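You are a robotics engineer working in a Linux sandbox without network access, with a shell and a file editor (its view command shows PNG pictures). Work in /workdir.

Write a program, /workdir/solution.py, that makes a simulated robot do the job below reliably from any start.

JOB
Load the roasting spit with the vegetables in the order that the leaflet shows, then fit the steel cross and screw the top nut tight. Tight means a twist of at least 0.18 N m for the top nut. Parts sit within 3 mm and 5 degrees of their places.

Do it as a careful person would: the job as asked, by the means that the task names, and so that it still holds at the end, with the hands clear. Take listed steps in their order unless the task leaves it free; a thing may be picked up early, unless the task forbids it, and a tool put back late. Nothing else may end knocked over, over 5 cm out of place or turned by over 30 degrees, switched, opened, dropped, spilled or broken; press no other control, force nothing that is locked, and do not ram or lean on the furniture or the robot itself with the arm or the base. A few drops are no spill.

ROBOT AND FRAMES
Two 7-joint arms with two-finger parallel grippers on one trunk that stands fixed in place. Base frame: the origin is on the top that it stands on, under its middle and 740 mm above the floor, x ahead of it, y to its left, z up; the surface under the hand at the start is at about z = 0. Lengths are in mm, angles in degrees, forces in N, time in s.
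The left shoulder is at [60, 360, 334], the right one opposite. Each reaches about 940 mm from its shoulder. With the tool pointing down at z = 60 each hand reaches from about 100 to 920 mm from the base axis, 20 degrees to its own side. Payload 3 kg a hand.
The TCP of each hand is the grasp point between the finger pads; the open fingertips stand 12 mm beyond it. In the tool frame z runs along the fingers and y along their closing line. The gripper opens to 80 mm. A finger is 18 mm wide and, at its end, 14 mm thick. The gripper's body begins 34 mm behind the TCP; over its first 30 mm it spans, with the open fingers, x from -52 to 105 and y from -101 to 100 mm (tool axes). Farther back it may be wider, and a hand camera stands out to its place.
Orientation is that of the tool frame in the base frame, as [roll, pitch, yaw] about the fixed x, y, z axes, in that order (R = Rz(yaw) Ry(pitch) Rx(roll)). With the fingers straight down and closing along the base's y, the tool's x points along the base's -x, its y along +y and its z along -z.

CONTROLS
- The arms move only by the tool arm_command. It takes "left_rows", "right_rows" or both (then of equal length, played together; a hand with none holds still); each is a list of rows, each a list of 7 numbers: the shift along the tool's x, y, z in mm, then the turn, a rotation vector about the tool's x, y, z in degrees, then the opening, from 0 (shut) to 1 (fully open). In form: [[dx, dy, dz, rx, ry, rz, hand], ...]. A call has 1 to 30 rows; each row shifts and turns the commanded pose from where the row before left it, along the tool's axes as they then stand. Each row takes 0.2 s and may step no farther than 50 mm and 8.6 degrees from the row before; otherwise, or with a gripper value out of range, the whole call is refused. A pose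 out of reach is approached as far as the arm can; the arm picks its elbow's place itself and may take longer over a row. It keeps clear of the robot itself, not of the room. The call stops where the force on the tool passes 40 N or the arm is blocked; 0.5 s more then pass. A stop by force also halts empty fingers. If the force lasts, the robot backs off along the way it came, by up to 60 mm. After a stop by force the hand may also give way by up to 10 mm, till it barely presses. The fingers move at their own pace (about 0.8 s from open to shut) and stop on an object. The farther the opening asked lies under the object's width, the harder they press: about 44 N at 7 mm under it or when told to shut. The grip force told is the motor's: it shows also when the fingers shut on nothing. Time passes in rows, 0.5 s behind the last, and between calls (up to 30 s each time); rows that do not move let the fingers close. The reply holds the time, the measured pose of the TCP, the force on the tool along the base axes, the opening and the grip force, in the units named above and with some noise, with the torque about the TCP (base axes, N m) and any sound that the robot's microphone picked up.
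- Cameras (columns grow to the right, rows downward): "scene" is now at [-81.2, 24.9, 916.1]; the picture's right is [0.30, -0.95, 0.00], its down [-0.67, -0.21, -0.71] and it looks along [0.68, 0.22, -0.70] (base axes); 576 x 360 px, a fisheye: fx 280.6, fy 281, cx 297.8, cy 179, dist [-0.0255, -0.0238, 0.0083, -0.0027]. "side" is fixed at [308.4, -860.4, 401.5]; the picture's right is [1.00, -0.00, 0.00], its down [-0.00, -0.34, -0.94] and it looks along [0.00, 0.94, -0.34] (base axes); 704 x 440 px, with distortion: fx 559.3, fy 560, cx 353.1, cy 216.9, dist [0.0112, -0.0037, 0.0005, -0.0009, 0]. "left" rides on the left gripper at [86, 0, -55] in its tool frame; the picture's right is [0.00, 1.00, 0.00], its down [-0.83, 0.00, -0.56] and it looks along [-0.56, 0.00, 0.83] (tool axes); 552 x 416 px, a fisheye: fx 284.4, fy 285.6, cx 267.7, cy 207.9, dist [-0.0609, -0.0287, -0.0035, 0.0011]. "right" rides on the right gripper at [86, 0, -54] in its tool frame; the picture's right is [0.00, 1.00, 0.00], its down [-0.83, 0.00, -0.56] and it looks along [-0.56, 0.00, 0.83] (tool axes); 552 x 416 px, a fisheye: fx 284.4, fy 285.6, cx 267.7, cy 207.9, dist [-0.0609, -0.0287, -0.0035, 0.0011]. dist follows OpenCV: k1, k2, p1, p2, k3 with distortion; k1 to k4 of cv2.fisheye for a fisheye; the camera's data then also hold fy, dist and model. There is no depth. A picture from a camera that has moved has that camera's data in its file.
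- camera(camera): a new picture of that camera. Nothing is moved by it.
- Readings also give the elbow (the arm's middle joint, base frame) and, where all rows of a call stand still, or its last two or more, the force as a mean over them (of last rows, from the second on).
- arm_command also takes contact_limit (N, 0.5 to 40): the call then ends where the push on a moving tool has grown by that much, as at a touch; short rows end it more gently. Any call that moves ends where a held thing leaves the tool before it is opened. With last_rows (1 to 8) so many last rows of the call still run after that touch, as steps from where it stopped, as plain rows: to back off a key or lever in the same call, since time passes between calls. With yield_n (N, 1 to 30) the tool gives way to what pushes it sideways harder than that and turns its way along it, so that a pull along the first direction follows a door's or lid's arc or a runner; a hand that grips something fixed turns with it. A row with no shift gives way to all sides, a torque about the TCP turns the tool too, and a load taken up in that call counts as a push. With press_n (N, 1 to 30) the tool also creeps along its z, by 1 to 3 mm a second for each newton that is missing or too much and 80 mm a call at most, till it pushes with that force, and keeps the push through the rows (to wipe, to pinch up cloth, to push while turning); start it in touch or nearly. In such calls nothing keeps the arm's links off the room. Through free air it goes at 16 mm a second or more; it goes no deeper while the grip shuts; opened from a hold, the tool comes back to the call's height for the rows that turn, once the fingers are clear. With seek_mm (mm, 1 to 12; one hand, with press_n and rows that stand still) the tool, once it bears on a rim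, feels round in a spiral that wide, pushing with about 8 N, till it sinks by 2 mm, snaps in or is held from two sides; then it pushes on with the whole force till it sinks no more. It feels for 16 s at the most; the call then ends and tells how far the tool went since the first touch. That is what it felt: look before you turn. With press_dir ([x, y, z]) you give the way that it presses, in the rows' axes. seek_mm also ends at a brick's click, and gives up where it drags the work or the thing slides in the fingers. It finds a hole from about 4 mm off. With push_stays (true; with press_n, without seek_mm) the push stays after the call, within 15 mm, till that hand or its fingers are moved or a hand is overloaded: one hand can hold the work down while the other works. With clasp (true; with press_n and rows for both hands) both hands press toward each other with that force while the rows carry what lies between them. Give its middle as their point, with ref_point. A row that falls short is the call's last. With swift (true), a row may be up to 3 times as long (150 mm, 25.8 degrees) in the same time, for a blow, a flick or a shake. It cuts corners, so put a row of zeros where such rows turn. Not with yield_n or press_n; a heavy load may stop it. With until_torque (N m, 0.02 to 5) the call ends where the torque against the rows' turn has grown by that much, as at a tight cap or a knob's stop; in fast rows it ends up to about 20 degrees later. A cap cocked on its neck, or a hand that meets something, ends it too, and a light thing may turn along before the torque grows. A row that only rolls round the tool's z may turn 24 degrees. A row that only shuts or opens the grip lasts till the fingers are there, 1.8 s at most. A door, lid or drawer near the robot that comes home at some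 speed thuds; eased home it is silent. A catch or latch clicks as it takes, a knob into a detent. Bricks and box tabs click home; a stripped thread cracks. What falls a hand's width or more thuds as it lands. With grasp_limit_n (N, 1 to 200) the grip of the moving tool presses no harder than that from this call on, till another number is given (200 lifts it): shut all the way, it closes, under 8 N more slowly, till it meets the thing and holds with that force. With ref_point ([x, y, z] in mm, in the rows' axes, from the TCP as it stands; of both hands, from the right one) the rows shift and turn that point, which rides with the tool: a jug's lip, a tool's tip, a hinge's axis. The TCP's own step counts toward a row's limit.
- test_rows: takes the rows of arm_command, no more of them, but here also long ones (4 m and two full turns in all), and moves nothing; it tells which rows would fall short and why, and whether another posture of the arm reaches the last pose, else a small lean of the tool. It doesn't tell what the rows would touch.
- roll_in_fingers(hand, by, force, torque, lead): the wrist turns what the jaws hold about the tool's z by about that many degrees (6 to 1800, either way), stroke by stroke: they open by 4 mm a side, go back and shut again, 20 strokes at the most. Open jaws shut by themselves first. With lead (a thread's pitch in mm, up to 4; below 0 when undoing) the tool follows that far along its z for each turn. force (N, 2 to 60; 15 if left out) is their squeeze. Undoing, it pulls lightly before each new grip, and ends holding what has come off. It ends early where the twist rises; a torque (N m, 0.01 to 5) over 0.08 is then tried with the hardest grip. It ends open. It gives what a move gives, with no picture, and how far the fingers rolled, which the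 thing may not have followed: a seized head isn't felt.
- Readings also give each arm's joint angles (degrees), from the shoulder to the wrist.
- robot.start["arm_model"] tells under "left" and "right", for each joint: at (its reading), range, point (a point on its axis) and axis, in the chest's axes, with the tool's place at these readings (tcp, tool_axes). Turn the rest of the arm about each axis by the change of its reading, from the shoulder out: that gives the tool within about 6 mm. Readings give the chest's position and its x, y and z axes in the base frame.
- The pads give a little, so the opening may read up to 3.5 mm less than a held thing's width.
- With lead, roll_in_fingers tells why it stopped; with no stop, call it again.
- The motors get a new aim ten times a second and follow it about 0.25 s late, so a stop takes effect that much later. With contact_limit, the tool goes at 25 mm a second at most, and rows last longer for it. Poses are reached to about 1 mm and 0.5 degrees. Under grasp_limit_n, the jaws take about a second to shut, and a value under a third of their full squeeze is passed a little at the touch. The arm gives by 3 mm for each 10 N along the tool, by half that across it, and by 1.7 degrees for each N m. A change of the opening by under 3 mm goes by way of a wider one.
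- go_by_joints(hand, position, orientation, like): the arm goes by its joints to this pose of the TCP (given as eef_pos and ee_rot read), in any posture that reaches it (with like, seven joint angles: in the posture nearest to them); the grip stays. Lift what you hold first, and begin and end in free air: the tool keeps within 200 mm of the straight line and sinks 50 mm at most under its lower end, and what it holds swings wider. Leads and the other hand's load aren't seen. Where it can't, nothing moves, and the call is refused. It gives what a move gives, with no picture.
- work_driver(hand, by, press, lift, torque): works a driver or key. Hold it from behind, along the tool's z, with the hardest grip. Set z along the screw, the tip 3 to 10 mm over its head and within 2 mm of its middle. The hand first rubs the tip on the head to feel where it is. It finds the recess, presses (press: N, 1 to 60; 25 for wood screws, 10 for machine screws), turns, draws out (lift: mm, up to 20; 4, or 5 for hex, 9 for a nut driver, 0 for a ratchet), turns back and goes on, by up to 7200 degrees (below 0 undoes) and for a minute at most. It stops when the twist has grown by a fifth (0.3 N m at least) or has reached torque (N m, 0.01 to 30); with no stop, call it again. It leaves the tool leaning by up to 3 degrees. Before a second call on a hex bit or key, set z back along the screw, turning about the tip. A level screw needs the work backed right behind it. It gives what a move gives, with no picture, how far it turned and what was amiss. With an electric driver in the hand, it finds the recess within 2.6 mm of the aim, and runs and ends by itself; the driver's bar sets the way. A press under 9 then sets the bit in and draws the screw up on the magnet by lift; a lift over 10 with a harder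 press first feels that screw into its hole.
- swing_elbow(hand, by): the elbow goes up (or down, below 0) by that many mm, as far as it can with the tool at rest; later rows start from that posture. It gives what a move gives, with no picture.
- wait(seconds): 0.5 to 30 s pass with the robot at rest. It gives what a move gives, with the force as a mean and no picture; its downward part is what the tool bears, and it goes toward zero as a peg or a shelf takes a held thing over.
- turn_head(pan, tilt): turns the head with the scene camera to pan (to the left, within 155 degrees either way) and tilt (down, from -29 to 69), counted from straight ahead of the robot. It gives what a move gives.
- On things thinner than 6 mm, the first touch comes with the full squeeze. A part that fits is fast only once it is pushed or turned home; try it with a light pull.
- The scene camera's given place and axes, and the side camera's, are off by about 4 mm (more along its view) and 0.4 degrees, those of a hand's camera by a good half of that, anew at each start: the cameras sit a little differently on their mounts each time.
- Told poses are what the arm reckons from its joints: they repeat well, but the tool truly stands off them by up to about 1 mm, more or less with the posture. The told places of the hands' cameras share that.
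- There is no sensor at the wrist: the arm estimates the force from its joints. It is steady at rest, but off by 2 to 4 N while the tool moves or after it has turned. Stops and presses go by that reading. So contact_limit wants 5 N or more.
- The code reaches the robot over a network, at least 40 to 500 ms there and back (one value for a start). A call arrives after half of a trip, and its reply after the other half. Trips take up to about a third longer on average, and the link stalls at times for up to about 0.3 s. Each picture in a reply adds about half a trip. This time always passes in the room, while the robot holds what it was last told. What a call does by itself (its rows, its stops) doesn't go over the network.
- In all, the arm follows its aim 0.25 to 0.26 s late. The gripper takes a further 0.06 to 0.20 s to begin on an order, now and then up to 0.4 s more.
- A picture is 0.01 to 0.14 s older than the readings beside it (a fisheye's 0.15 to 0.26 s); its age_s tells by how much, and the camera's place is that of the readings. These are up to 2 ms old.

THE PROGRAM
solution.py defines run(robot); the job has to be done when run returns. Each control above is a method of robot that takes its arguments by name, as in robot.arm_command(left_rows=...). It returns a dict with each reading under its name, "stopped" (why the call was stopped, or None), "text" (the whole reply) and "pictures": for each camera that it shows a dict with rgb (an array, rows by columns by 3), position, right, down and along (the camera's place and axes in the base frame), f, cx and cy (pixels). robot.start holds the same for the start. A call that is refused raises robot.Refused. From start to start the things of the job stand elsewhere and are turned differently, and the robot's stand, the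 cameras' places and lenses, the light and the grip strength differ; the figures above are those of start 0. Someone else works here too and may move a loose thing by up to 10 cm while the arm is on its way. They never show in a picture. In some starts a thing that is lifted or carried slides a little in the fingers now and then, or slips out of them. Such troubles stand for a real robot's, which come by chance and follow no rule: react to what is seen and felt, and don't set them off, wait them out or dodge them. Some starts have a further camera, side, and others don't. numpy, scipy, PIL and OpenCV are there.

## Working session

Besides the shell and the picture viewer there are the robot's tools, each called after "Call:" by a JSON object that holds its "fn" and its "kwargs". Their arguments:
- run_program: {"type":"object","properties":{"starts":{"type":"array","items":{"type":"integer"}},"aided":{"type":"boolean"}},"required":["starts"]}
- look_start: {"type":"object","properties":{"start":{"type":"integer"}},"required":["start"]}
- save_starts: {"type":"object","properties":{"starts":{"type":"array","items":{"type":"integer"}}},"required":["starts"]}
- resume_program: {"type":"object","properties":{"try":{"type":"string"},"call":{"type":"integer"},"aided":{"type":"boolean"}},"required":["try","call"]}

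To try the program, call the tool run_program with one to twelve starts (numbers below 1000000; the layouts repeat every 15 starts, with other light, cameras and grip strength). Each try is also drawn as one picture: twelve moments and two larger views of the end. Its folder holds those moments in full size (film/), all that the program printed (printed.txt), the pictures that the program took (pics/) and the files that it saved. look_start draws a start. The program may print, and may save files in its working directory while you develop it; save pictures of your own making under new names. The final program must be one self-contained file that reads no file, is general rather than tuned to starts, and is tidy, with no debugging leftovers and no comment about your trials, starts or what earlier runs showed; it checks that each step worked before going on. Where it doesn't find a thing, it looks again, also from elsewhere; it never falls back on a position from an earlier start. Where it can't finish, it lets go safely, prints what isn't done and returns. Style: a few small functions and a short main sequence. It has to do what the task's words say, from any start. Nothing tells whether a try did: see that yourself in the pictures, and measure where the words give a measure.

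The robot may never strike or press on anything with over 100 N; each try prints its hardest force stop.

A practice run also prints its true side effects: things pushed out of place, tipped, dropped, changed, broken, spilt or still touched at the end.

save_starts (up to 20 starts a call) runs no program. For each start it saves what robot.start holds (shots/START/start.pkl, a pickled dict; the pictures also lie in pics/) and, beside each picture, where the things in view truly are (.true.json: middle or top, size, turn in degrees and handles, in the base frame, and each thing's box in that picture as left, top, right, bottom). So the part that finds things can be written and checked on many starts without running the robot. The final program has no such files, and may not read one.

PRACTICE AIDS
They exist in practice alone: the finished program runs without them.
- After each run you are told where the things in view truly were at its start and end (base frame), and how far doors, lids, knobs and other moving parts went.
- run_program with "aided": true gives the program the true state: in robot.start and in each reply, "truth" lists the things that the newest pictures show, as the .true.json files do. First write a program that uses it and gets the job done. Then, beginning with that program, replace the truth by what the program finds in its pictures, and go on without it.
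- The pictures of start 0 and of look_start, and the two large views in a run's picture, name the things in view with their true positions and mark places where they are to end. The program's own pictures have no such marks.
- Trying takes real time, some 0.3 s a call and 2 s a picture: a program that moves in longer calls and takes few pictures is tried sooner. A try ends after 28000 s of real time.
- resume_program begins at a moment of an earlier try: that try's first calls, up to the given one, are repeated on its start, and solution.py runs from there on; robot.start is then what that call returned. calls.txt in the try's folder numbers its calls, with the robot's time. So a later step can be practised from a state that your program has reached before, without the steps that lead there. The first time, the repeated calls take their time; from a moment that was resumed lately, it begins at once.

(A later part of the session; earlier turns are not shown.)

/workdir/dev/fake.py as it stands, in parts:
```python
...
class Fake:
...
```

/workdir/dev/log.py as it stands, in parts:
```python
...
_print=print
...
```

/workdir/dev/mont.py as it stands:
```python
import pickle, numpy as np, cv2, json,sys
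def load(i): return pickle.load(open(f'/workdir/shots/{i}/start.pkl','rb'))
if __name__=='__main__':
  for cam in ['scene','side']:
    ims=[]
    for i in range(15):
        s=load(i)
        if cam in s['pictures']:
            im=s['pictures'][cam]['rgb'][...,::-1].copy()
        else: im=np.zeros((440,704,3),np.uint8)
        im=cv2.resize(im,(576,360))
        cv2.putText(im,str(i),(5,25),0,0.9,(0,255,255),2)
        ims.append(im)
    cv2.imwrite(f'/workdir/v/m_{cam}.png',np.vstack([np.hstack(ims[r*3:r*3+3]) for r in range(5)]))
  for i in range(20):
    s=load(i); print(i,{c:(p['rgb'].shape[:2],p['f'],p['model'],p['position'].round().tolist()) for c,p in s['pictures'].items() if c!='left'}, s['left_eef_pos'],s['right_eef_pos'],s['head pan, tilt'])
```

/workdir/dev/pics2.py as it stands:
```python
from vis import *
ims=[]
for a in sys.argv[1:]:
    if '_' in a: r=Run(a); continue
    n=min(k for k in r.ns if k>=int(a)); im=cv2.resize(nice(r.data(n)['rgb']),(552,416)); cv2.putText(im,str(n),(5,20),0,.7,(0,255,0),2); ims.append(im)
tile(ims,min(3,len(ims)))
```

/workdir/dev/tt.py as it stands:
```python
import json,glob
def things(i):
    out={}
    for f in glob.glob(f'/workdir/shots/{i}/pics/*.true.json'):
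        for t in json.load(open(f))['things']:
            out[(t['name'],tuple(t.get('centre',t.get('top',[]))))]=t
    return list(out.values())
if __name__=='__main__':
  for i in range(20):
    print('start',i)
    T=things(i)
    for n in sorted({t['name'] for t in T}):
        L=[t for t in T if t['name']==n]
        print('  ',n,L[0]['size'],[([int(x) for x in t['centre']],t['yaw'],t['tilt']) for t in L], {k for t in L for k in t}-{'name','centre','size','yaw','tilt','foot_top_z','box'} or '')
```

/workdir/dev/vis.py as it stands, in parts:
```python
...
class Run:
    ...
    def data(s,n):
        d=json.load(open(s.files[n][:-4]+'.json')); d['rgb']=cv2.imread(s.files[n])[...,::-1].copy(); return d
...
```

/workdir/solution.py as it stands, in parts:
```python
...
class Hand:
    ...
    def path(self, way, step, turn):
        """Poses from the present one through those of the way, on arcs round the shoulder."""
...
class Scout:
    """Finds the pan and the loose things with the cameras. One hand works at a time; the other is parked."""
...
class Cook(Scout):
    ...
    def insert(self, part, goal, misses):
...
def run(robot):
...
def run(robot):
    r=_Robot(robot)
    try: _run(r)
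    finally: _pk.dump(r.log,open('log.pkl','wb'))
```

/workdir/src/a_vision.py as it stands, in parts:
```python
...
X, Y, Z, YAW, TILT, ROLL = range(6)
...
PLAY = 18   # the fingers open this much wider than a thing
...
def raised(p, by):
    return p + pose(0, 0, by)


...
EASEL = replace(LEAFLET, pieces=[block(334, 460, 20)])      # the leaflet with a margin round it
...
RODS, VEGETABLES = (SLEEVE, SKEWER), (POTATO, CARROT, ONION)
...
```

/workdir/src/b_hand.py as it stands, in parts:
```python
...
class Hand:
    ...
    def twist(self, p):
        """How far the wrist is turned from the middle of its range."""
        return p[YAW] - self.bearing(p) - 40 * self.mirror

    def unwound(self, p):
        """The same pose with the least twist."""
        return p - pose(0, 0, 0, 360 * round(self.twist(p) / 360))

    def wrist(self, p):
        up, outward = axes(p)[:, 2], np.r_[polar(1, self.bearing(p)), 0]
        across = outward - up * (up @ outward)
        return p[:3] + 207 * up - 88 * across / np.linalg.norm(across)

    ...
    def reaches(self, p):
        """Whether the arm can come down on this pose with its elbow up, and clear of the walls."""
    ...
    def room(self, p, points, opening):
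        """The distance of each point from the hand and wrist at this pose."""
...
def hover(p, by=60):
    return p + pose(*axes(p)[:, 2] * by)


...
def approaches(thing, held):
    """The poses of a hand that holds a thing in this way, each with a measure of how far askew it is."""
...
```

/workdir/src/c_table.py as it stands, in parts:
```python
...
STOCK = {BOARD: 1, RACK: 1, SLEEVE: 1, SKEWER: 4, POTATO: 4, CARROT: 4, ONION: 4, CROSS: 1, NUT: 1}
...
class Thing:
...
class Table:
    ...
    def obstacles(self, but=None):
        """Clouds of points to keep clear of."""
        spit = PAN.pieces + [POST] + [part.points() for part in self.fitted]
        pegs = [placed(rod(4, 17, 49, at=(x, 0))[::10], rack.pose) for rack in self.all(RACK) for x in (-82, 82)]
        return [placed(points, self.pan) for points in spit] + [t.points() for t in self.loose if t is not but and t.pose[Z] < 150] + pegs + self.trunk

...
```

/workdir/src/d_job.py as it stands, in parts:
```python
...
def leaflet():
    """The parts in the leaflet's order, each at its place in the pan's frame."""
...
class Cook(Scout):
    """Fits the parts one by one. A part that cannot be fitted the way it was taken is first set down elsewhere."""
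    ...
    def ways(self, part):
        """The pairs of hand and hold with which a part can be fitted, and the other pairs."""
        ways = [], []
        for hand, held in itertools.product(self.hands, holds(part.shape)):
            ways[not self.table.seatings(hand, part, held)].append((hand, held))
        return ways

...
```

```bash
cd /workdir/dev; a=$(grep -B400 -m1 "^inspected" ../runs/027_start73/log.txt | grep camera | tail -4 | sed -E 's/ *#([0-9]+).*/\1/' | head -3); b=$(grep -B400 -m1 "^inspected" ../runs/027_start82/log.txt | grep camera | tail -4 | sed -E 's/ *#([0-9]+).*/\1/' | head -3); python pics2.py 027_start73 $a 027_start82 $b; ls; grep -h "^inspected" ../runs/02[34]_*/log.txt ../runs/01[5-8]_*/log.txt | grep False | wc -l
```

```text
a_vision_old.py
ba1.py
ba2.py
c0.npy
calset.py
cam.py
closeup.py
cov.sh
cover.py
drops.py
e1.py
e10.py
e11.py
e2.py
e3.py
e4.py
e40.py
e41.py
e5.py
e6.py
e7.py
e8.py
e9.py
ed.py
elb.py
elb2.py
ends.py
fake.py
gbj.py
hd.py
held.py
inject.py
kin.py
leaf2.py
lg.py
lg.sh
lib0.py
lib1.py
log.py
mont.py
nutset.py
o1.py
o2.py
o3.py
ov.sh
picks.py
pics.py
pics2.py
plan_cross.py
plan_rods.py
plan_top.py
probe_nut.py
pv.py
resume_nut.py
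rod.py
rodins.py
rodset.pkl
rodset.py
seats.py
seatsk.py
seg.py
show.py
shown.py
skset.py
slides.py
sm.py
t1.py
t10.py
t11.py
t12.py
t13.py
t14.py
t15.py
t16.py
t17.py
t18.py
t19.py
t2.py
t20.py
t21.py
t22.py
t23.py
t24.py
t25.py
t26.py
t27.py
t28.py
t3.py
t30.py
t31.py
t32.py
t33.py
t34.py
t35.py
t36.py
t37.py
t38.py
t4.py
t5.py
t6.py
t7.py
t8.py
t9.py
track.py
tt.py
vis.py
walls.py
walls2.py
why.sh
225
```

View /workdir/v/a.png

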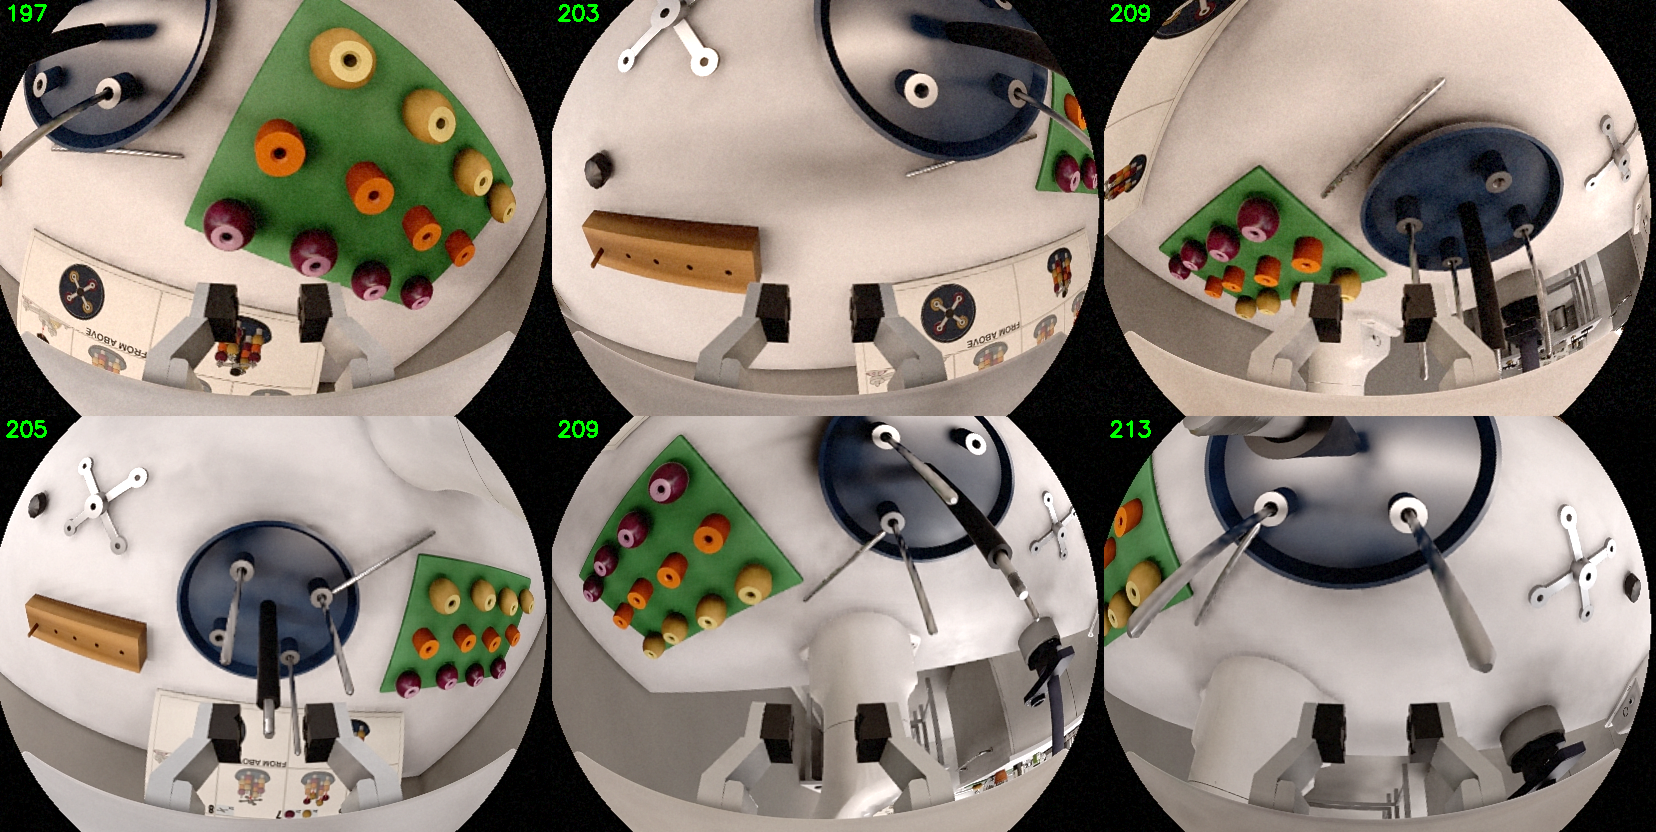

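```bash
cd /workdir; cp -r src old/src_027; cp solution.py old/sol_027.py; cd dev; cat cover.py cov.sh drops.py; cat > replay.py <<'E'
# replay.py SOLUTION RUN: replays a logged run and saves the table at each look at a fallen thing
import sys,os,pickle; sys.path.insert(0,'/workdir/dev')
from vis import Run
R=Run(sys.argv[2]); os.makedirs('/tmp/rp'+sys.argv[2],exist_ok=True); src=open(sys.argv[1]).read(); os.chdir('/tmp/rp'+sys.argv[2])
exec(compile(src,'sol','exec'))
class Replay:
    class Refused(Exception): pass
    def __init__(s):
        s.start=pickle.load(open('/workdir/shots/%s/start.pkl'%sys.argv[2].split('start')[1],'rb')); s.it=iter([l for l in R.log if l[1]!='look'])
    def __getattr__(s,name):
        def call(**kw):
            n,nm,k,r=next(s.it); assert nm==name,(n,nm,name)
            return dict(r,pictures={kw['camera']:R.data(n)}) if name=='camera' else r
        return call
states=[]; _lar=Scout.look_all_round
def lar(self,thing):
    _lar(self,thing); t=self.table
    states.append(dict(pan=t.pan,walls=t.walls,fitted=len(t.fitted),loose=[(x.shape.name,x.pose,x.lost) for x in t.loose],thing=t.loose.index(thing)))
    pickle.dump(states,open('/workdir/dev/states_%s.pkl'%sys.argv[2],'wb'))
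    if not thing.lost: os._exit(0)
Scout.look_all_round=lar
run(Replay())
E
```

```text
from fake import *
import collections
def setup(i,k):
    f=Fake(i); c=Cook(f); T=c.table; T.pan=f.pan; T.pan[YAW]=(T.pan[YAW]+45)%90-45; T.walls=730,T.pan[Y]+555,T.pan[Y]-700
    T.loose=f.T+[Thing(EASEL,pose(610,T.pan[Y]+40,127,0,55))]; parts=leaflet()
    for p in parts[:k]: T.loose.remove(T.all(p.shape)[0]); T.fitted.append(p)
    return c,T,parts[k]
def plan(c,T,part,t):
    good,other=c.ways(part)
    if any(c.grasps(good,[t])): return 'direct'
    for hand,_,held,g in c.grasps(other,[t]):
        c.hand=hand; hand.held=held; hand.pose=g; p=t.pose; t.pose=raised(p,300)
        ok=any(True for _ in c.rests(part)); t.pose=p
        return 'relay' if ok else 'norest'
    return 'none'
if __name__=='__main__':
    i,k,n=map(int,sys.argv[1:4]); c,T,part=setup(i,k); t=T.all(part.shape)[0]; rng=np.random.default_rng(0); C=collections.Counter(); t0=time.time()
    im=np.full((700,1300,3),255,np.uint8); P=lambda q:(int(600+T.pan[Y]-q[1]),int(760-q[0]))
    for q in np.concatenate(T.obstacles(t)): cv2.circle(im,P(q),1,(120,120,120),-1)
    while sum(C.values())<n:
        t.pose=pose(rng.uniform(100,720),T.pan[Y]+(rng.uniform(-600,150) if part.shape in RODS else rng.uniform(-150,560)),0,rng.uniform(0,360),0,90); L=T.level(t.points()); t.pose[Z]=L.max()+part.shape.width/2
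        O=np.concatenate(T.obstacles(t)); O=O[O[:,Z]>8.5]
        if np.ptp(L)>0 or KDTree(O[:,:2]).query(t.points()[:,:2])[0].min()<6: continue
        r=plan(c,T,part,t); C[r]+=1
        cv2.line(im,*[P(q) for q in placed([[0,0,s*part.shape.height/2] for s in(1,-1)],t.pose)],dict(direct=(0,160,0),relay=(255,0,0),norest=(255,0,255),none=(0,0,255))[r],3 if part.shape in RODS else 8)
    print(C,time.time()-t0); cv2.imwrite(f'/tmp/cov{k}.png',cv2.resize(im,None,fx=.5,fy=.5,interpolation=cv2.INTER_AREA))
export OMP_NUM_THREADS=1; (python cover.py $1 $2 $4 & python cover.py $1 $3 $4; wait); python -c "
import cv2,numpy as np; cv2.imwrite('/workdir/v/a.png',np.hstack([cv2.imread(f'/tmp/cov{k}.png') for k in ($2,$3)]))"
from vis import *
import re
rows=[]
for d in sorted(glob.glob(f'/workdir/runs/{sys.argv[1]}_*')):
    r=Run(d); want=None; row=[]; n=0; txt=[]
    for l in open(d+'/log.txt'):
        m=re.match(r'\s+#(\d+) camera',l)
        if 'slipped out' in l: want=l.split()[1][:-1]
        if l.startswith('PRINT'): txt.append(l.split()[1][:2]+':'+('slip' if 'slipped' in l else l.split(':')[-1].strip()[:14]))
        if m and want:
            n=int(m[1]); im=np.ascontiguousarray(nice(r.data(n)['rgb'])[20:270,60:400]); im=cv2.resize(im,None,fx=.75,fy=.75,interpolation=cv2.INTER_AREA); cv2.putText(im,f'{d[-2:]} {n} {want}',(3,14),0,.5,(0,255,0),1); row.append(im); want=None
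    rows+=row; print(d[-7:],*txt)
tile(rows,6)
```

Call:
{"fn": "save_starts", "kwargs": {"starts": [73,78,82]}}

```text
shots/73: start.pkl, pics/000_scene.true.json, pics/000_right.true.json, pics/000_left.true.json, pics/000_side.true.json
shots/78: start.pkl, pics/000_scene.true.json, pics/000_right.true.json, pics/000_left.true.json, pics/000_side.true.json
shots/82: start.pkl, pics/000_scene.true.json, pics/000_right.true.json, pics/000_left.true.json, pics/000_side.true.json
```

```bash
cd /workdir/dev; export OMP_NUM_THREADS=1; (python replay.py ../old/sol_027.py 027_start73 & python replay.py ../old/sol_027.py 027_start82; wait; python replay.py ../old/sol_027.py 027_start78) 2>&1 | tail; cat > state.py <<'E'
from fake import *
import pickle
SH={s.name:s for s in [*STOCK,EASEL]}
def restore(run):
    st=pickle.load(open('/workdir/dev/states_%s.pkl'%run,'rb'))[-1]; f=Fake(int(run.split('start')[1])%15); c=Cook(f); T=c.table; T.pan,T.walls=st['pan'],st['walls']
    T.loose=[Thing(SH[n],p,l) for n,p,l in st['loose']]; parts=leaflet(); T.fitted=parts[:st['fitted']]
    return c,T,parts[st['fitted']],T.loose[st['thing']]
def explain(c,T,part,thing):
    good,other=c.ways(part); clouds=T.obstacles(but=thing); opening=thing.shape.width+PLAY
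    for hand,held in good+other:
        for p,skew in approaches(thing,held):
            p=hand.unwound(p)
            if abs(p[ROLL])<8 and abs(p[TILT]+11)<45:
                rooms=[min(hand.room(q,cl[cl[:,Z]>1],opening).min() for q in (raised(p,5),hover(p))) for cl in clouds]; k=np.argmin(rooms)
                _print(hand.side,'good' if any(h is hand and x is held for h,x in good) else '    ',held[[0,2,4]],p,'reach',hand.reaches(p),'twist %d'%hand.twist(p),'wrist',hand.wrist(p)-hand.shoulder,'room %.0f'%rooms[k],clouds[k].mean(0))
if __name__=='__main__':
    c,T,part,t=restore(sys.argv[1]); _print(T.pan,t.pose,[(x.shape.name,x.pose) for x in T.loose if x.lost or x.shape in RODS]); explain(c,T,part,t)
E
python state.py 027_start73; python state.py 027_start82
```

```text
Traceback (most recent call last):
  File "/workdir/dev/state.py", line 17, in <module>
    c,T,part,t=restore(sys.argv[1]); _print(T.pan,t.pose,[(x.shape.name,x.pose) for x in T.loose if x.lost or x.shape in RODS]); explain(c,T,part,t)
                                     ^^^^^^
NameError: name '_print' is not defined. Did you mean: 'print'?
Traceback (most recent call last):
  File "/workdir/dev/state.py", line 17, in <module>
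    c,T,part,t=restore(sys.argv[1]); _print(T.pan,t.pose,[(x.shape.name,x.pose) for x in T.loose if x.lost or x.shape in RODS]); explain(c,T,part,t)
                                     ^^^^^^
NameError: name '_print' is not defined. Did you mean: 'print'?
```

```bash
cd /workdir/dev; export OMP_NUM_THREADS=1; sed -i 's/^import pickle/import pickle; from fake import _print/' state.py; python state.py 027_start73 | tr -s ' '; python state.py 027_start82 | tr -s ' '
```

```text
[264.9 -7.9 0. 1. 0. 0. ] [368.6 21.4 3. 12.5 0. 90. ] [('skewer', array([368.6, 21.4, 3. , 12.5, 0. , 90. ]))]
left good [ 49.4 -29.1 64. ] [ 382.3 -34.2 7.5 -256.1 26. 0. ] reach False twist -165 wrist [ 287.4 -424.3 -106.4] room 0 [264.9 -7.9 27. ]
left good [ 49.4 -29.1 64. ] [354.8 76.9 7.5 -76.1 26. -0. ] reach True twist 7 wrist [ 208.3 -144.4 -172.1] room 0 [264.9 -7.9 27. ]
left good [-35.4 -47.1 -40. ] [382.7 -35.7 6.2 -76.1 -50. -0. ] reach True twist 14 wrist [ 299.2 -518. -140.5] room 0 [264.9 -7.9 27. ]
left good [-35.4 -47.1 -40. ] [ 354.4 78.5 6.2 -256.1 -50. 0. ] reach False twist -172 wrist [ 186.6 -103.5 -242.8] room -35 [241.3 246.8 29.5]
left good [ 36. -22.5 64. ] [ 378.7 -19.6 7.5 -256.1 26. 0. ] reach False twist -166 wrist [ 282.9 -410.5 -106.7] room 0 [264.9 -7.9 27. ]
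left good [ 36. -22.5 64. ] [358.4 62.3 7.5 -76.1 26. -0. ] reach True twist 8 wrist [ 213.1 -157.8 -172.6] room 0 [264.9 -7.9 27. ]
left good [ 18. -13.8 64. ] [ 373.9 -0.2 7.5 -256.1 26. 0. ] reach False twist -167 wrist [ 276.8 -392.2 -107. ] room 0 [264.9 -7.9 27. ]
left good [ 18. -13.8 64. ] [363.3 42.9 7.5 -76.1 26. -0. ] reach True twist 10 wrist [ 219.4 -175.7 -173.1] room 0 [264.9 -7.9 27. ]
right good [ 49.4 -29.1 64. ] [382.3 -34.2 7.5 103.9 26. 0. ] reach True twist 18 wrist [ 278.3 182.2 -159.1] room 0 [264.9 -7.9 27. ]
right good [ 49.4 -29.1 64. ] [354.8 76.9 7.5 -76.1 26. -0. ] reach False twist -172 wrist [ 218.6 460.1 -116.2] room 0 [264.9 -7.9 27. ]
right good [-35.4 -47.1 -40. ] [382.7 -35.7 6.2 -76.1 -50. -0. ] reach False twist -161 wrist [ 286.1 130.6 -219.3] room 0 [264.9 -7.9 27. ]
right good [-35.4 -47.1 -40. ] [354.4 78.5 6.2 103.9 -50. 0. ] reach True twist 7 wrist [ 189.3 546.4 -160.9] room 0 [264.9 -7.9 27. ]
right good [ 36. -22.5 64. ] [378.7 -19.6 7.5 103.9 26. 0. ] reach True twist 17 wrist [ 276.2 195.3 -160. ] room 0 [264.9 -7.9 27. ]
right good [ 36. -22.5 64. ] [358.4 62.3 7.5 -76.1 26. -0. ] reach False twist -170 wrist [ 220.8 446.5 -116.9] room -2 [305.1 33.8 87. ]
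right good [ 18. -13.8 64. ] [373.9 -0.2 7.5 103.9 26. 0. ] reach True twist 15 wrist [ 273.5 212.8 -161.1] room 0 [264.9 -7.9 27. ]
right good [ 18. -13.8 64. ] [363.3 42.9 7.5 -76.1 26. -0. ] reach False twist -169 wrist [ 223.6 428.5 -117.8] room -14 [305.1 33.8 87. ]
left [ 54.2 -14.6 80. ] [ 382. -32.9 7.9 -256.1 10. 0. ] reach False twist -165 wrist [ 274.7 -361.3 -108.6] room -3 [305.1 33.8 87. ]
left [ 54.2 -14.6 80. ] [355.2 75.6 7.9 -76.1 10. -0. ] reach True twist 7 wrist [ 222.9 -190.1 -135.2] room 0 [264.9 -7.9 27. ]
left [-47.6 -32.5 -60. ] [382.4 -34.5 7.3 -76.1 -30. -0. ] reach True twist 14 wrist [ 290.1 -440.3 -108.9] room 0 [264.9 -7.9 27. ]
left [-47.6 -32.5 -60. ] [ 354.8 77.2 7.3 -256.1 -30. 0. ] reach False twist -172 wrist [ 204.7 -135.1 -183.1] room 0 [264.9 -7.9 27. ]
left [-54.2 -14.6 -80. ] [382. -32.9 7.9 -76.1 -10. -0. ] reach True twist 14 wrist [ 274.7 -361.3 -108.6] room -3 [305.1 33.8 87. ]
left [-54.2 -14.6 -80. ] [ 355.2 75.6 7.9 -256.1 -10. 0. ] reach False twist -172 wrist [ 222.9 -190.1 -135.2] room 0 [264.9 -7.9 27. ]
left [ 39.4 -11.9 80. ] [ 378.4 -18.3 7.9 -256.1 10. 0. ] reach False twist -166 wrist [ 270.2 -347.5 -108.6] room -9 [305.1 33.8 87. ]
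left [ 39.4 -11.9 80. ] [358.8 61. 7.9 -76.1 10. -0. ] reach True twist 8 wrist [ 227.7 -203.4 -135.4] room 0 [264.9 -7.9 27. ]
left [-34.6 -25. -60. ] [378.8 -19.9 7.3 -76.1 -30. -0. ] reach True twist 13 wrist [ 285.6 -426.5 -109.2] room 0 [264.9 -7.9 27. ]
left [-34.6 -25. -60. ] [ 358.4 62.6 7.3 -256.1 -30. 0. ] reach False twist -171 wrist [ 209.5 -148.5 -183.6] room 0 [264.9 -7.9 27. ]
left [-39.4 -11.9 -80. ] [378.4 -18.3 7.9 -76.1 -10. -0. ] reach True twist 13 wrist [ 270.2 -347.5 -108.6] room -9 [305.1 33.8 87. ]
left [-39.4 -11.9 -80. ] [ 358.8 61. 7.9 -256.1 -10. 0. ] reach False twist -171 wrist [ 227.7 -203.4 -135.4] room 0 [264.9 -7.9 27. ]
left [19.7 -8.5 80. ] [ 373.6 1.1 7.9 -256.1 10. 0. ] reach False twist -167 wrist [ 264.1 -329.1 -108.8] room -14 [305.1 33.8 87. ]
left [19.7 -8.5 80. ] [363.6 41.6 7.9 -76.1 10. -0. ] reach True twist 10 wrist [ 234. -221.4 -135.5] room 0 [264.9 -7.9 27. ]
left [-17.3 -15. -60. ] [374. -0.5 7.3 -76.1 -30. -0. ] reach True twist 12 wrist [ 279.5 -408.2 -109.6] room 0 [264.9 -7.9 27. ]
left [-17.3 -15. -60. ] [ 363.2 43.2 7.3 -256.1 -30. 0. ] reach False twist -169 wrist [ 215.8 -166.4 -184.2] room 0 [264.9 -7.9 27. ]
left [-19.7 -8.5 -80. ] [373.6 1.1 7.9 -76.1 -10. -0. ] reach True twist 12 wrist [ 264.1 -329.1 -108.8] room -14 [305.1 33.8 87. ]
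left [-19.7 -8.5 -80. ] [ 363.6 41.6 7.9 -256.1 -10. 0. ] reach False twist -169 wrist [ 234. -221.4 -135.5] room 0 [264.9 -7.9 27. ]
left [-0. -5. 80.] [ 368.8 20.5 7.9 -256.1 10. 0. ] reach False twist -168 wrist [ 258. -310.9 -108.9] room -14 [305.1 33.8 87. ]
left [-0. -5. 80.] [368.4 22.2 7.9 -76.1 10. -0. ] reach True twist 11 wrist [ 240.2 -239.5 -135.7] room 0 [264.9 -7.9 79.5]
left [-0. -5. 64.] [ 369.1 19.2 7.5 -256.1 26. 0. ] reach False twist -168 wrist [ 270.6 -373.9 -107.5] room -0 [264.9 -7.9 114.2]
left [-0. -5. 64.] [368.1 23.5 7.5 -76.1 26. -0. ] reach True twist 11 wrist [ 225.7 -193.8 -173.6] room 0 [305.1 33.8 38.2]
left [ 0. -5. -60.] [369.2 18.9 7.3 -76.1 -30. -0. ] reach True twist 11 wrist [ 273.4 -389.9 -110.1] room 0 [306.6 -48.2 38.2]
left [ 0. -5. -60.] [ 368. 23.8 7.3 -256.1 -30. 0. ] reach False twist -168 wrist [ 222. -184.5 -184.8] room 0 [305.1 33.8 38.2]
left [ 0. -5. -80.] [368.8 20.5 7.9 -76.1 -10. -0. ] reach True twist 11 wrist [ 258. -310.9 -108.9] room -14 [305.1 33.8 87. ]
left [ 0. -5. -80.] [ 368.4 22.2 7.9 -256.1 -10. 0. ] reach False twist -168 wrist [ 240.2 -239.5 -135.7] room 0 [264.9 -7.9 79.5]
right [ 54.2 -14.6 80. ] [382. -32.9 7.9 103.9 10. 0. ] reach True twist 18 wrist [ 268.2 230.5 -130.2] room 0 [264.9 -7.9 27. ]
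right [ 54.2 -14.6 80. ] [355.2 75.6 7.9 -76.1 10. -0. ] reach False twist -171 wrist [ 236.3 398.8 -112.2] room -19 [305.1 33.8 87. ]
right [-47.6 -32.5 -60. ] [382.4 -34.5 7.3 -76.1 -30. -0. ] reach False twist -161 wrist [ 280.2 171.7 -168. ] room 0 [264.9 -7.9 27. ]
right [-47.6 -32.5 -60. ] [354.8 77.2 7.3 103.9 -30. 0. ] reach True twist 7 wrist [ 213.8 475.3 -120.4] room 0 [264.9 -7.9 27. ]
right [-54.2 -14.6 -80. ] [382. -32.9 7.9 -76.1 -10. -0. ] reach False twist -161 wrist [ 268.2 230.5 -130.2] room 0 [264.9 -7.9 27. ]
right [-54.2 -14.6 -80. ] [355.2 75.6 7.9 103.9 -10. 0. ] reach True twist 8 wrist [ 236.3 398.8 -112.2] room -19 [305.1 33.8 87. ]
right [ 39.4 -11.9 80. ] [378.4 -18.3 7.9 103.9 10. 0. ] reach True twist 16 wrist [ 266.3 243.4 -130.6] room 0 [264.9 -7.9 27. ]
right [ 39.4 -11.9 80. ] [358.8 61. 7.9 -76.1 10. -0. ] reach False twist -170 wrist [ 238.4 385.3 -112.4] room -20 [305.1 33.8 87. ]
right [-34.6 -25. -60. ] [378.8 -19.9 7.3 -76.1 -30. -0. ] reach False twist -162 wrist [ 278.1 184.9 -169. ] room 0 [264.9 -7.9 27. ]
right [-34.6 -25. -60. ] [358.4 62.6 7.3 103.9 -30. 0. ] reach True twist 9 wrist [ 216. 461.7 -121.1] room 0 [264.9 -7.9 27. ]
right [-39.4 -11.9 -80. ] [378.4 -18.3 7.9 -76.1 -10. -0. ] reach False twist -163 wrist [ 266.3 243.4 -130.6] room 0 [264.9 -7.9 27. ]
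right [-39.4 -11.9 -80. ] [358.8 61. 7.9 103.9 -10. 0. ] reach True twist 9 wrist [ 238.4 385.3 -112.4] room -20 [305.1 33.8 87. ]
right [19.7 -8.5 80. ] [373.6 1.1 7.9 103.9 10. 0. ] reach True twist 14 wrist [ 263.8 260.8 -131. ] room 0 [264.9 -7.9 79.5]
right [19.7 -8.5 80. ] [363.6 41.6 7.9 -76.1 10. -0. ] reach False twist -169 wrist [ 241. 367.4 -112.8] room -23 [264.9 -7.9 114.2]
right [-17.3 -15. -60. ] [374. -0.5 7.3 -76.1 -30. -0. ] reach False twist -164 wrist [ 275.2 202.5 -170.3] room 0 [264.9 -7.9 27. ]
right [-17.3 -15. -60. ] [363.2 43.2 7.3 103.9 -30. 0. ] reach True twist 10 wrist [ 218.9 443.6 -122.1] room -7 [305.1 33.8 87. ]
right [-19.7 -8.5 -80. ] [373.6 1.1 7.9 -76.1 -10. -0. ] reach False twist -165 wrist [ 263.8 260.8 -131. ] room 0 [264.9 -7.9 79.5]
right [-19.7 -8.5 -80. ] [363.6 41.6 7.9 103.9 -10. 0. ] reach True twist 10 wrist [ 241. 367.4 -112.8] room -23 [264.9 -7.9 114.2]
right [-0. -5. 80.] [368.8 20.5 7.9 103.9 10. 0. ] reach True twist 12 wrist [ 261.2 278.4 -131.4] room 0 [264.9 -7.9 79.5]
right [-0. -5. 80.] [368.4 22.2 7.9 -76.1 10. -0. ] reach False twist -167 wrist [ 243.7 349.7 -113.2] room -23 [264.9 -7.9 114.2]
right [-0. -5. 64.] [369.1 19.2 7.5 103.9 26. 0. ] reach True twist 13 wrist [ 270.7 230.6 -162.1] room 0 [306.6 -48.2 38.2]
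right [-0. -5. 64.] [368.1 23.5 7.5 -76.1 26. -0. ] reach False twist -167 wrist [ 226.4 410.6 -118.8] room -22 [305.1 33.8 87. ]
right [ 0. -5. -60.] [369.2 18.9 7.3 -76.1 -30. -0. ] reach False twist -166 wrist [ 272.3 220.3 -171.5] room 0 [306.6 -48.2 38.2]
right [ 0. -5. -60.] [368. 23.8 7.3 103.9 -30. 0. ] reach True twist 12 wrist [ 221.8 425.7 -123.2] room -19 [305.1 33.8 87. ]
right [ 0. -5. -80.] [368.8 20.5 7.9 -76.1 -10. -0. ] reach False twist -167 wrist [ 261.2 278.4 -131.4] room 0 [264.9 -7.9 79.5]
right [ 0. -5. -80.] [368.4 22.2 7.9 103.9 -10. 0. ] reach True twist 12 wrist [ 243.7 349.7 -113.2] room -23 [264.9 -7.9 114.2]
[318.2 265.2 0. -2.3 0. 0. ] [218.2 368.3 20. 44.5 0. 76.5] [('skewer', array([218.2, 368.3, 20. , 44.5, 0. , 76.5]))]
left good [ 49.4 -29.1 64. ] [ 256.4 329.3 37.7 -225.5 12.5 0. ] reach False twist -176 wrist [141.9 -51.3 -79.1] room -21 [ 60. 360.1 200. ]
left good [ 44.5 -37.3 54. ] [ 257. 328.8 37.5 -225.5 22.5 0. ] reach False twist -176 wrist [168.8 -81.1 -79.1] room 0 [318.2 265.2 114.2]
left good [ 39.6 -43.2 46. ] [ 257.5 328.3 37.1 -225.5 30.5 0. ] reach False twist -176 wrist [ 189.9 -105.7 -84.6] room 0 [318.2 265.2 114.2]
left good [-27.5 -52.6 -30. ] [258.2 327.5 36.3 -45.5 -46.5 -0. ] reach True twist 3 wrist [ 228.7 -155. -111.6] room -15 [275.6 225.9 87. ]
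left good [-35.4 -47.1 -40. ] [257.8 328. 36.9 -45.5 -36.5 -0. ] reach True twist 3 wrist [ 205.1 -124.3 -92.2] room 0 [318.2 265.2 114.2]
left good [ 36. -22.5 64. ] [ 246.2 339.7 34.2 -225.5 12.5 0. ] reach False twist -179 wrist [131.2 -44.9 -83.2] room -31 [ 60. 360.1 200. ]
left good [ 18. -13.8 64. ] [232.6 353.6 29.6 134.5 12.5 0. ] reach False twist 176 wrist [117.1 -37.3 -88.8] room -47 [ 60. 360.1 200. ]
right good [ 44.5 -37.3 54. ] [257. 328.8 37.5 134.5 22.5 0. ] reach True twist 20 wrist [ 223.4 550.6 -121. ] room -19 [275.6 225.9 87. ]
right good [ 39.6 -43.2 46. ] [257.5 328.3 37.1 134.5 30.5 0. ] reach True twist 20 wrist [ 238. 534.1 -138.2] room -17 [275.6 225.9 87. ]
right good [-27.5 -52.6 -30. ] [258.2 327.5 36.3 -45.5 -46.5 -0. ] reach False twist -159 wrist [ 260.3 507.2 -178.4] room 0 [318.2 265.2 114.2]
right good [-35.4 -47.1 -40. ] [257.8 328. 36.9 -45.5 -36.5 -0. ] reach False twist -159 wrist [ 247.4 523.1 -152.5] room -12 [275.6 225.9 87. ]
left [ 54.2 -14.6 80. ] [ 255.5 330.3 37.8 -225.5 -3.5 0. ] reach False twist -176 wrist [ 99.7 -7.7 -94. ] room -69 [ 60. 360.1 200. ]
left [ 54.2 -14.6 80. ] [179.3 407.8 11.7 -45.5 23.5 -0. ] reach False twist -27 wrist [ -17.4 69.6 -145.1] room -60 [ 60. 360.1 200. ]
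left [-47.6 -32.5 -60. ] [256.7 329.1 37.6 -45.5 -16.5 -0. ] reach False twist 3 wrist [152.7 -63. -78.2] room -8 [ 60. 360.1 200. ]
left [-47.6 -32.5 -60. ] [178.3 408.9 10.8 134.5 -43.5 0. ] reach False twist 152 wrist [ -54.4 104.1 -190.3] room -51 [ 60. 360.1 200. ]
left [-54.2 -14.6 -80. ] [255.5 330.3 37.8 -45.5 3.5 -0. ] reach False twist 3 wrist [ 99.7 -7.7 -94. ] room -69 [ 60. 360.1 200. ]
left [-54.2 -14.6 -80. ] [179.3 407.8 11.7 134.5 -23.5 0. ] reach False twist 152 wrist [ -17.4 69.6 -145.1] room -60 [ 60. 360.1 200. ]
left [ 39.4 -11.9 80. ] [ 245.3 340.7 34.3 -225.5 -3.5 0. ] reach False twist -179 wrist [ 89. -1.4 -97.3] room -73 [ 60. 360.1 200. ]
left [ 39.4 -11.9 80. ] [189.5 397.4 15.2 -45.5 23.5 -0. ] reach False twist -21 wrist [ -9.7 66.5 -144.6] room -58 [ 60. 360.1 200. ]
left [-34.6 -25. -60. ] [246.5 339.5 34.1 -45.5 -16.5 -0. ] reach False twist 0 wrist [142. -56.6 -82.5] room -18 [ 60. 360.1 200. ]
left [-34.6 -25. -60. ] [188.5 398.5 14.3 134.5 -43.5 0. ] reach False twist 157 wrist [ -46. 98.7 -191.4] room -56 [ 60. 360.1 200. ]
left [-39.4 -11.9 -80. ] [245.3 340.7 34.3 -45.5 3.5 -0. ] reach False twist 0 wrist [ 89. -1.4 -97.3] room -73 [ 60. 360.1 200. ]
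left [-39.4 -11.9 -80. ] [189.5 397.4 15.2 134.5 -23.5 0. ] reach False twist 158 wrist [ -9.7 66.5 -144.6] room -58 [ 60. 360.1 200. ]
left [19.7 -8.5 80. ] [231.6 354.6 29.7 134.5 -3.5 0. ] reach False twist 176 wrist [ 74.9 6.2 -101.7] room -66 [ 60. 360.1 200. ]
left [19.7 -8.5 80. ] [203.2 383.6 19.9 -45.5 23.5 -0. ] reach False twist -14 wrist [ 1.9 61.8 -143.4] room -53 [ 60. 360.1 200. ]
left [-17.3 -15. -60. ] [232.8 353.4 29.5 -45.5 -16.5 -0. ] reach False twist -3 wrist [127.9 -48.9 -88.3] room -35 [ 60. 360.1 200. ]
left [-17.3 -15. -60. ] [202.2 384.6 19. 134.5 -43.5 0. ] reach False twist 164 wrist [ -33.9 91.5 -192.2] room -60 [ 60. 360.1 200. ]
left [-19.7 -8.5 -80. ] [231.6 354.6 29.7 -45.5 3.5 -0. ] reach False twist -3 wrist [ 74.9 6.2 -101.7] room -66 [ 60. 360.1 200. ]
left [-19.7 -8.5 -80. ] [203.2 383.6 19.9 134.5 -23.5 0. ] reach False twist 165 wrist [ 1.9 61.8 -143.4] room -53 [ 60. 360.1 200. ]
left [-0. -5. 80.] [218. 368.5 25. 134.5 -3.5 0. ] reach False twist 171 wrist [ 61.3 12.6 -106. ] room -55 [ 60. 360.1 200. ]
left [-0. -5. 80.] [216.8 369.7 24.6 -45.5 23.5 -0. ] reach False twist -8 wrist [ 14.6 56.1 -141.6] room -48 [ 60. 360.1 200. ]
left [-0. -5. 64.] [219. 367.5 24.9 134.5 12.5 0. ] reach False twist 171 wrist [103.5 -30.7 -94.6] room -62 [ 60. 360.1 200. ]
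left [ 0. -5. -60.] [219.2 367.2 24.8 -45.5 -16.5 -0. ] reach False twist -8 wrist [114.3 -42.3 -94.5] room -51 [ 60. 360.1 200. ]
left [ 0. -5. -60.] [215.8 370.7 23.6 134.5 -43.5 0. ] reach False twist 170 wrist [ -21. 83.9 -192.3] room -60 [ 60. 360.1 200. ]
left [ 0. -5. -80.] [218. 368.5 25. -45.5 3.5 -0. ] reach False twist -8 wrist [ 61.3 12.6 -106. ] room -55 [ 60. 360.1 200. ]
left [ 0. -5. -80.] [216.8 369.7 24.6 134.5 -23.5 0. ] reach False twist 171 wrist [ 14.6 56.1 -141.6] room -48 [ 60. 360.1 200. ]
right [ 54.2 -14.6 80. ] [255.5 330.3 37.8 134.5 -3.5 0. ] reach True twist 20 wrist [162.5 614.7 -87. ] room 0 [318.2 265.2 114.2]
right [ 54.2 -14.6 80. ] [179.3 407.8 11.7 -45.5 23.5 -0. ] reach False twist -166 wrist [ 41.5 743.2 -112.7] room -41 [ 60. 360.1 200. ]
right [ 49.4 -29.1 64. ] [256.4 329.3 37.7 134.5 12.5 0. ] reach True twist 20 wrist [ 202.2 573.6 -103.5] room -9 [275.6 225.9 87. ]
right [-47.6 -32.5 -60. ] [256.7 329.1 37.6 -45.5 -16.5 -0. ] reach False twist -159 wrist [ 211. 564.1 -109.9] room -15 [275.6 225.9 87. ]
right [-47.6 -32.5 -60. ] [178.3 408.9 10.8 134.5 -43.5 0. ] reach False twist 13 wrist [ -15.4 794.5 -144.3] room -64 [ 60. 360.1 200. ]
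right [-54.2 -14.6 -80. ] [255.5 330.3 37.8 -45.5 3.5 -0. ] reach False twist -159 wrist [162.5 614.7 -87. ] room 0 [278.9 307.8 87. ]
right [-54.2 -14.6 -80. ] [179.3 407.8 11.7 134.5 -23.5 0. ] reach False twist 13 wrist [ 41.5 743.2 -112.7] room -41 [ 60. 360.1 200. ]
right [ 39.4 -11.9 80. ] [245.3 340.7 34.3 134.5 -3.5 0. ] reach True twist 19 wrist [153.8 624.7 -90.4] room 0 [318.2 265.2 114.2]
right [ 39.4 -11.9 80. ] [189.5 397.4 15.2 -45.5 23.5 -0. ] reach False twist -165 wrist [ 50.5 733. -109.7] room -45 [ 60. 360.1 200. ]
right [ 36. -22.5 64. ] [246.2 339.7 34.2 134.5 12.5 0. ] reach True twist 19 wrist [ 193.4 583.6 -107.3] room -12 [275.6 225.9 87. ]
right [-34.6 -25. -60. ] [246.5 339.5 34.1 -45.5 -16.5 -0. ] reach False twist -160 wrist [ 202.2 574.1 -113.8] room -20 [275.6 225.9 87. ]
right [-34.6 -25. -60. ] [188.5 398.5 14.3 134.5 -43.5 0. ] reach False twist 14 wrist [ -6.1 784.2 -141.5] room -73 [ 60. 360.1 200. ]
right [-39.4 -11.9 -80. ] [245.3 340.7 34.3 -45.5 3.5 -0. ] reach False twist -160 wrist [153.8 624.7 -90.4] room 0 [278.9 307.8 87. ]
right [-39.4 -11.9 -80. ] [189.5 397.4 15.2 134.5 -23.5 0. ] reach False twist 14 wrist [ 50.5 733. -109.7] room -45 [ 60. 360.1 200. ]
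right [19.7 -8.5 80. ] [231.6 354.6 29.7 134.5 -3.5 0. ] reach True twist 18 wrist [142.1 638. -95. ] room -15 [ 60. 360.1 200. ]
right [19.7 -8.5 80. ] [203.2 383.6 19.9 -45.5 23.5 -0. ] reach False twist -164 wrist [ 62.5 719.4 -105.6] room -55 [ 60. 360.1 200. ]
right [ 18. -13.8 64. ] [232.6 353.6 29.6 134.5 12.5 0. ] reach True twist 18 wrist [ 181.6 597. -112.3] room -12 [275.6 225.9 87. ]
right [-17.3 -15. -60. ] [232.8 353.4 29.5 -45.5 -16.5 -0. ] reach False twist -161 wrist [ 190.4 587.5 -119. ] room -22 [275.6 225.9 87. ]
right [-17.3 -15. -60. ] [202.2 384.6 19. 134.5 -43.5 0. ] reach False twist 15 wrist [ 6.3 770.6 -137.8] room -68 [ 60. 360.1 200. ]
right [-19.7 -8.5 -80. ] [231.6 354.6 29.7 -45.5 3.5 -0. ] reach False twist -161 wrist [142.1 638. -95. ] room -15 [ 60. 360.1 200. ]
right [-19.7 -8.5 -80. ] [203.2 383.6 19.9 134.5 -23.5 0. ] reach False twist 15 wrist [ 62.5 719.4 -105.6] room -55 [ 60. 360.1 200. ]
right [-0. -5. 80.] [218. 368.5 25. 134.5 -3.5 0. ] reach True twist 16 wrist [130.3 651.5 -99.6] room -32 [ 60. 360.1 200. ]
right [-0. -5. 80.] [216.8 369.7 24.6 -45.5 23.5 -0. ] reach False twist -163 wrist [ 74.5 705.9 -101.5] room -66 [ 60. 360.1 200. ]
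right [-0. -5. 64.] [219. 367.5 24.9 134.5 12.5 0. ] reach True twist 16 wrist [ 169.9 610.5 -117.4] room -6 [275.6 225.9 87. ]
right [ 0. -5. -60.] [219.2 367.2 24.8 -45.5 -16.5 -0. ] reach False twist -163 wrist [ 178.6 601. -124.1] room -19 [275.6 225.9 87. ]
right [ 0. -5. -60.] [215.8 370.7 23.6 134.5 -43.5 0. ] reach False twist 16 wrist [ 18.7 756.9 -134.1] room -54 [ 60. 360.1 200. ]
right [ 0. -5. -80.] [218. 368.5 25. -45.5 3.5 -0. ] reach False twist -163 wrist [130.3 651.5 -99.6] room -32 [ 60. 360.1 200. ]
right [ 0. -5. -80.] [216.8 369.7 24.6 134.5 -23.5 0. ] reach False twist 16 wrist [ 74.5 705.9 -101.5] room -66 [ 60. 360.1 200. ]
```

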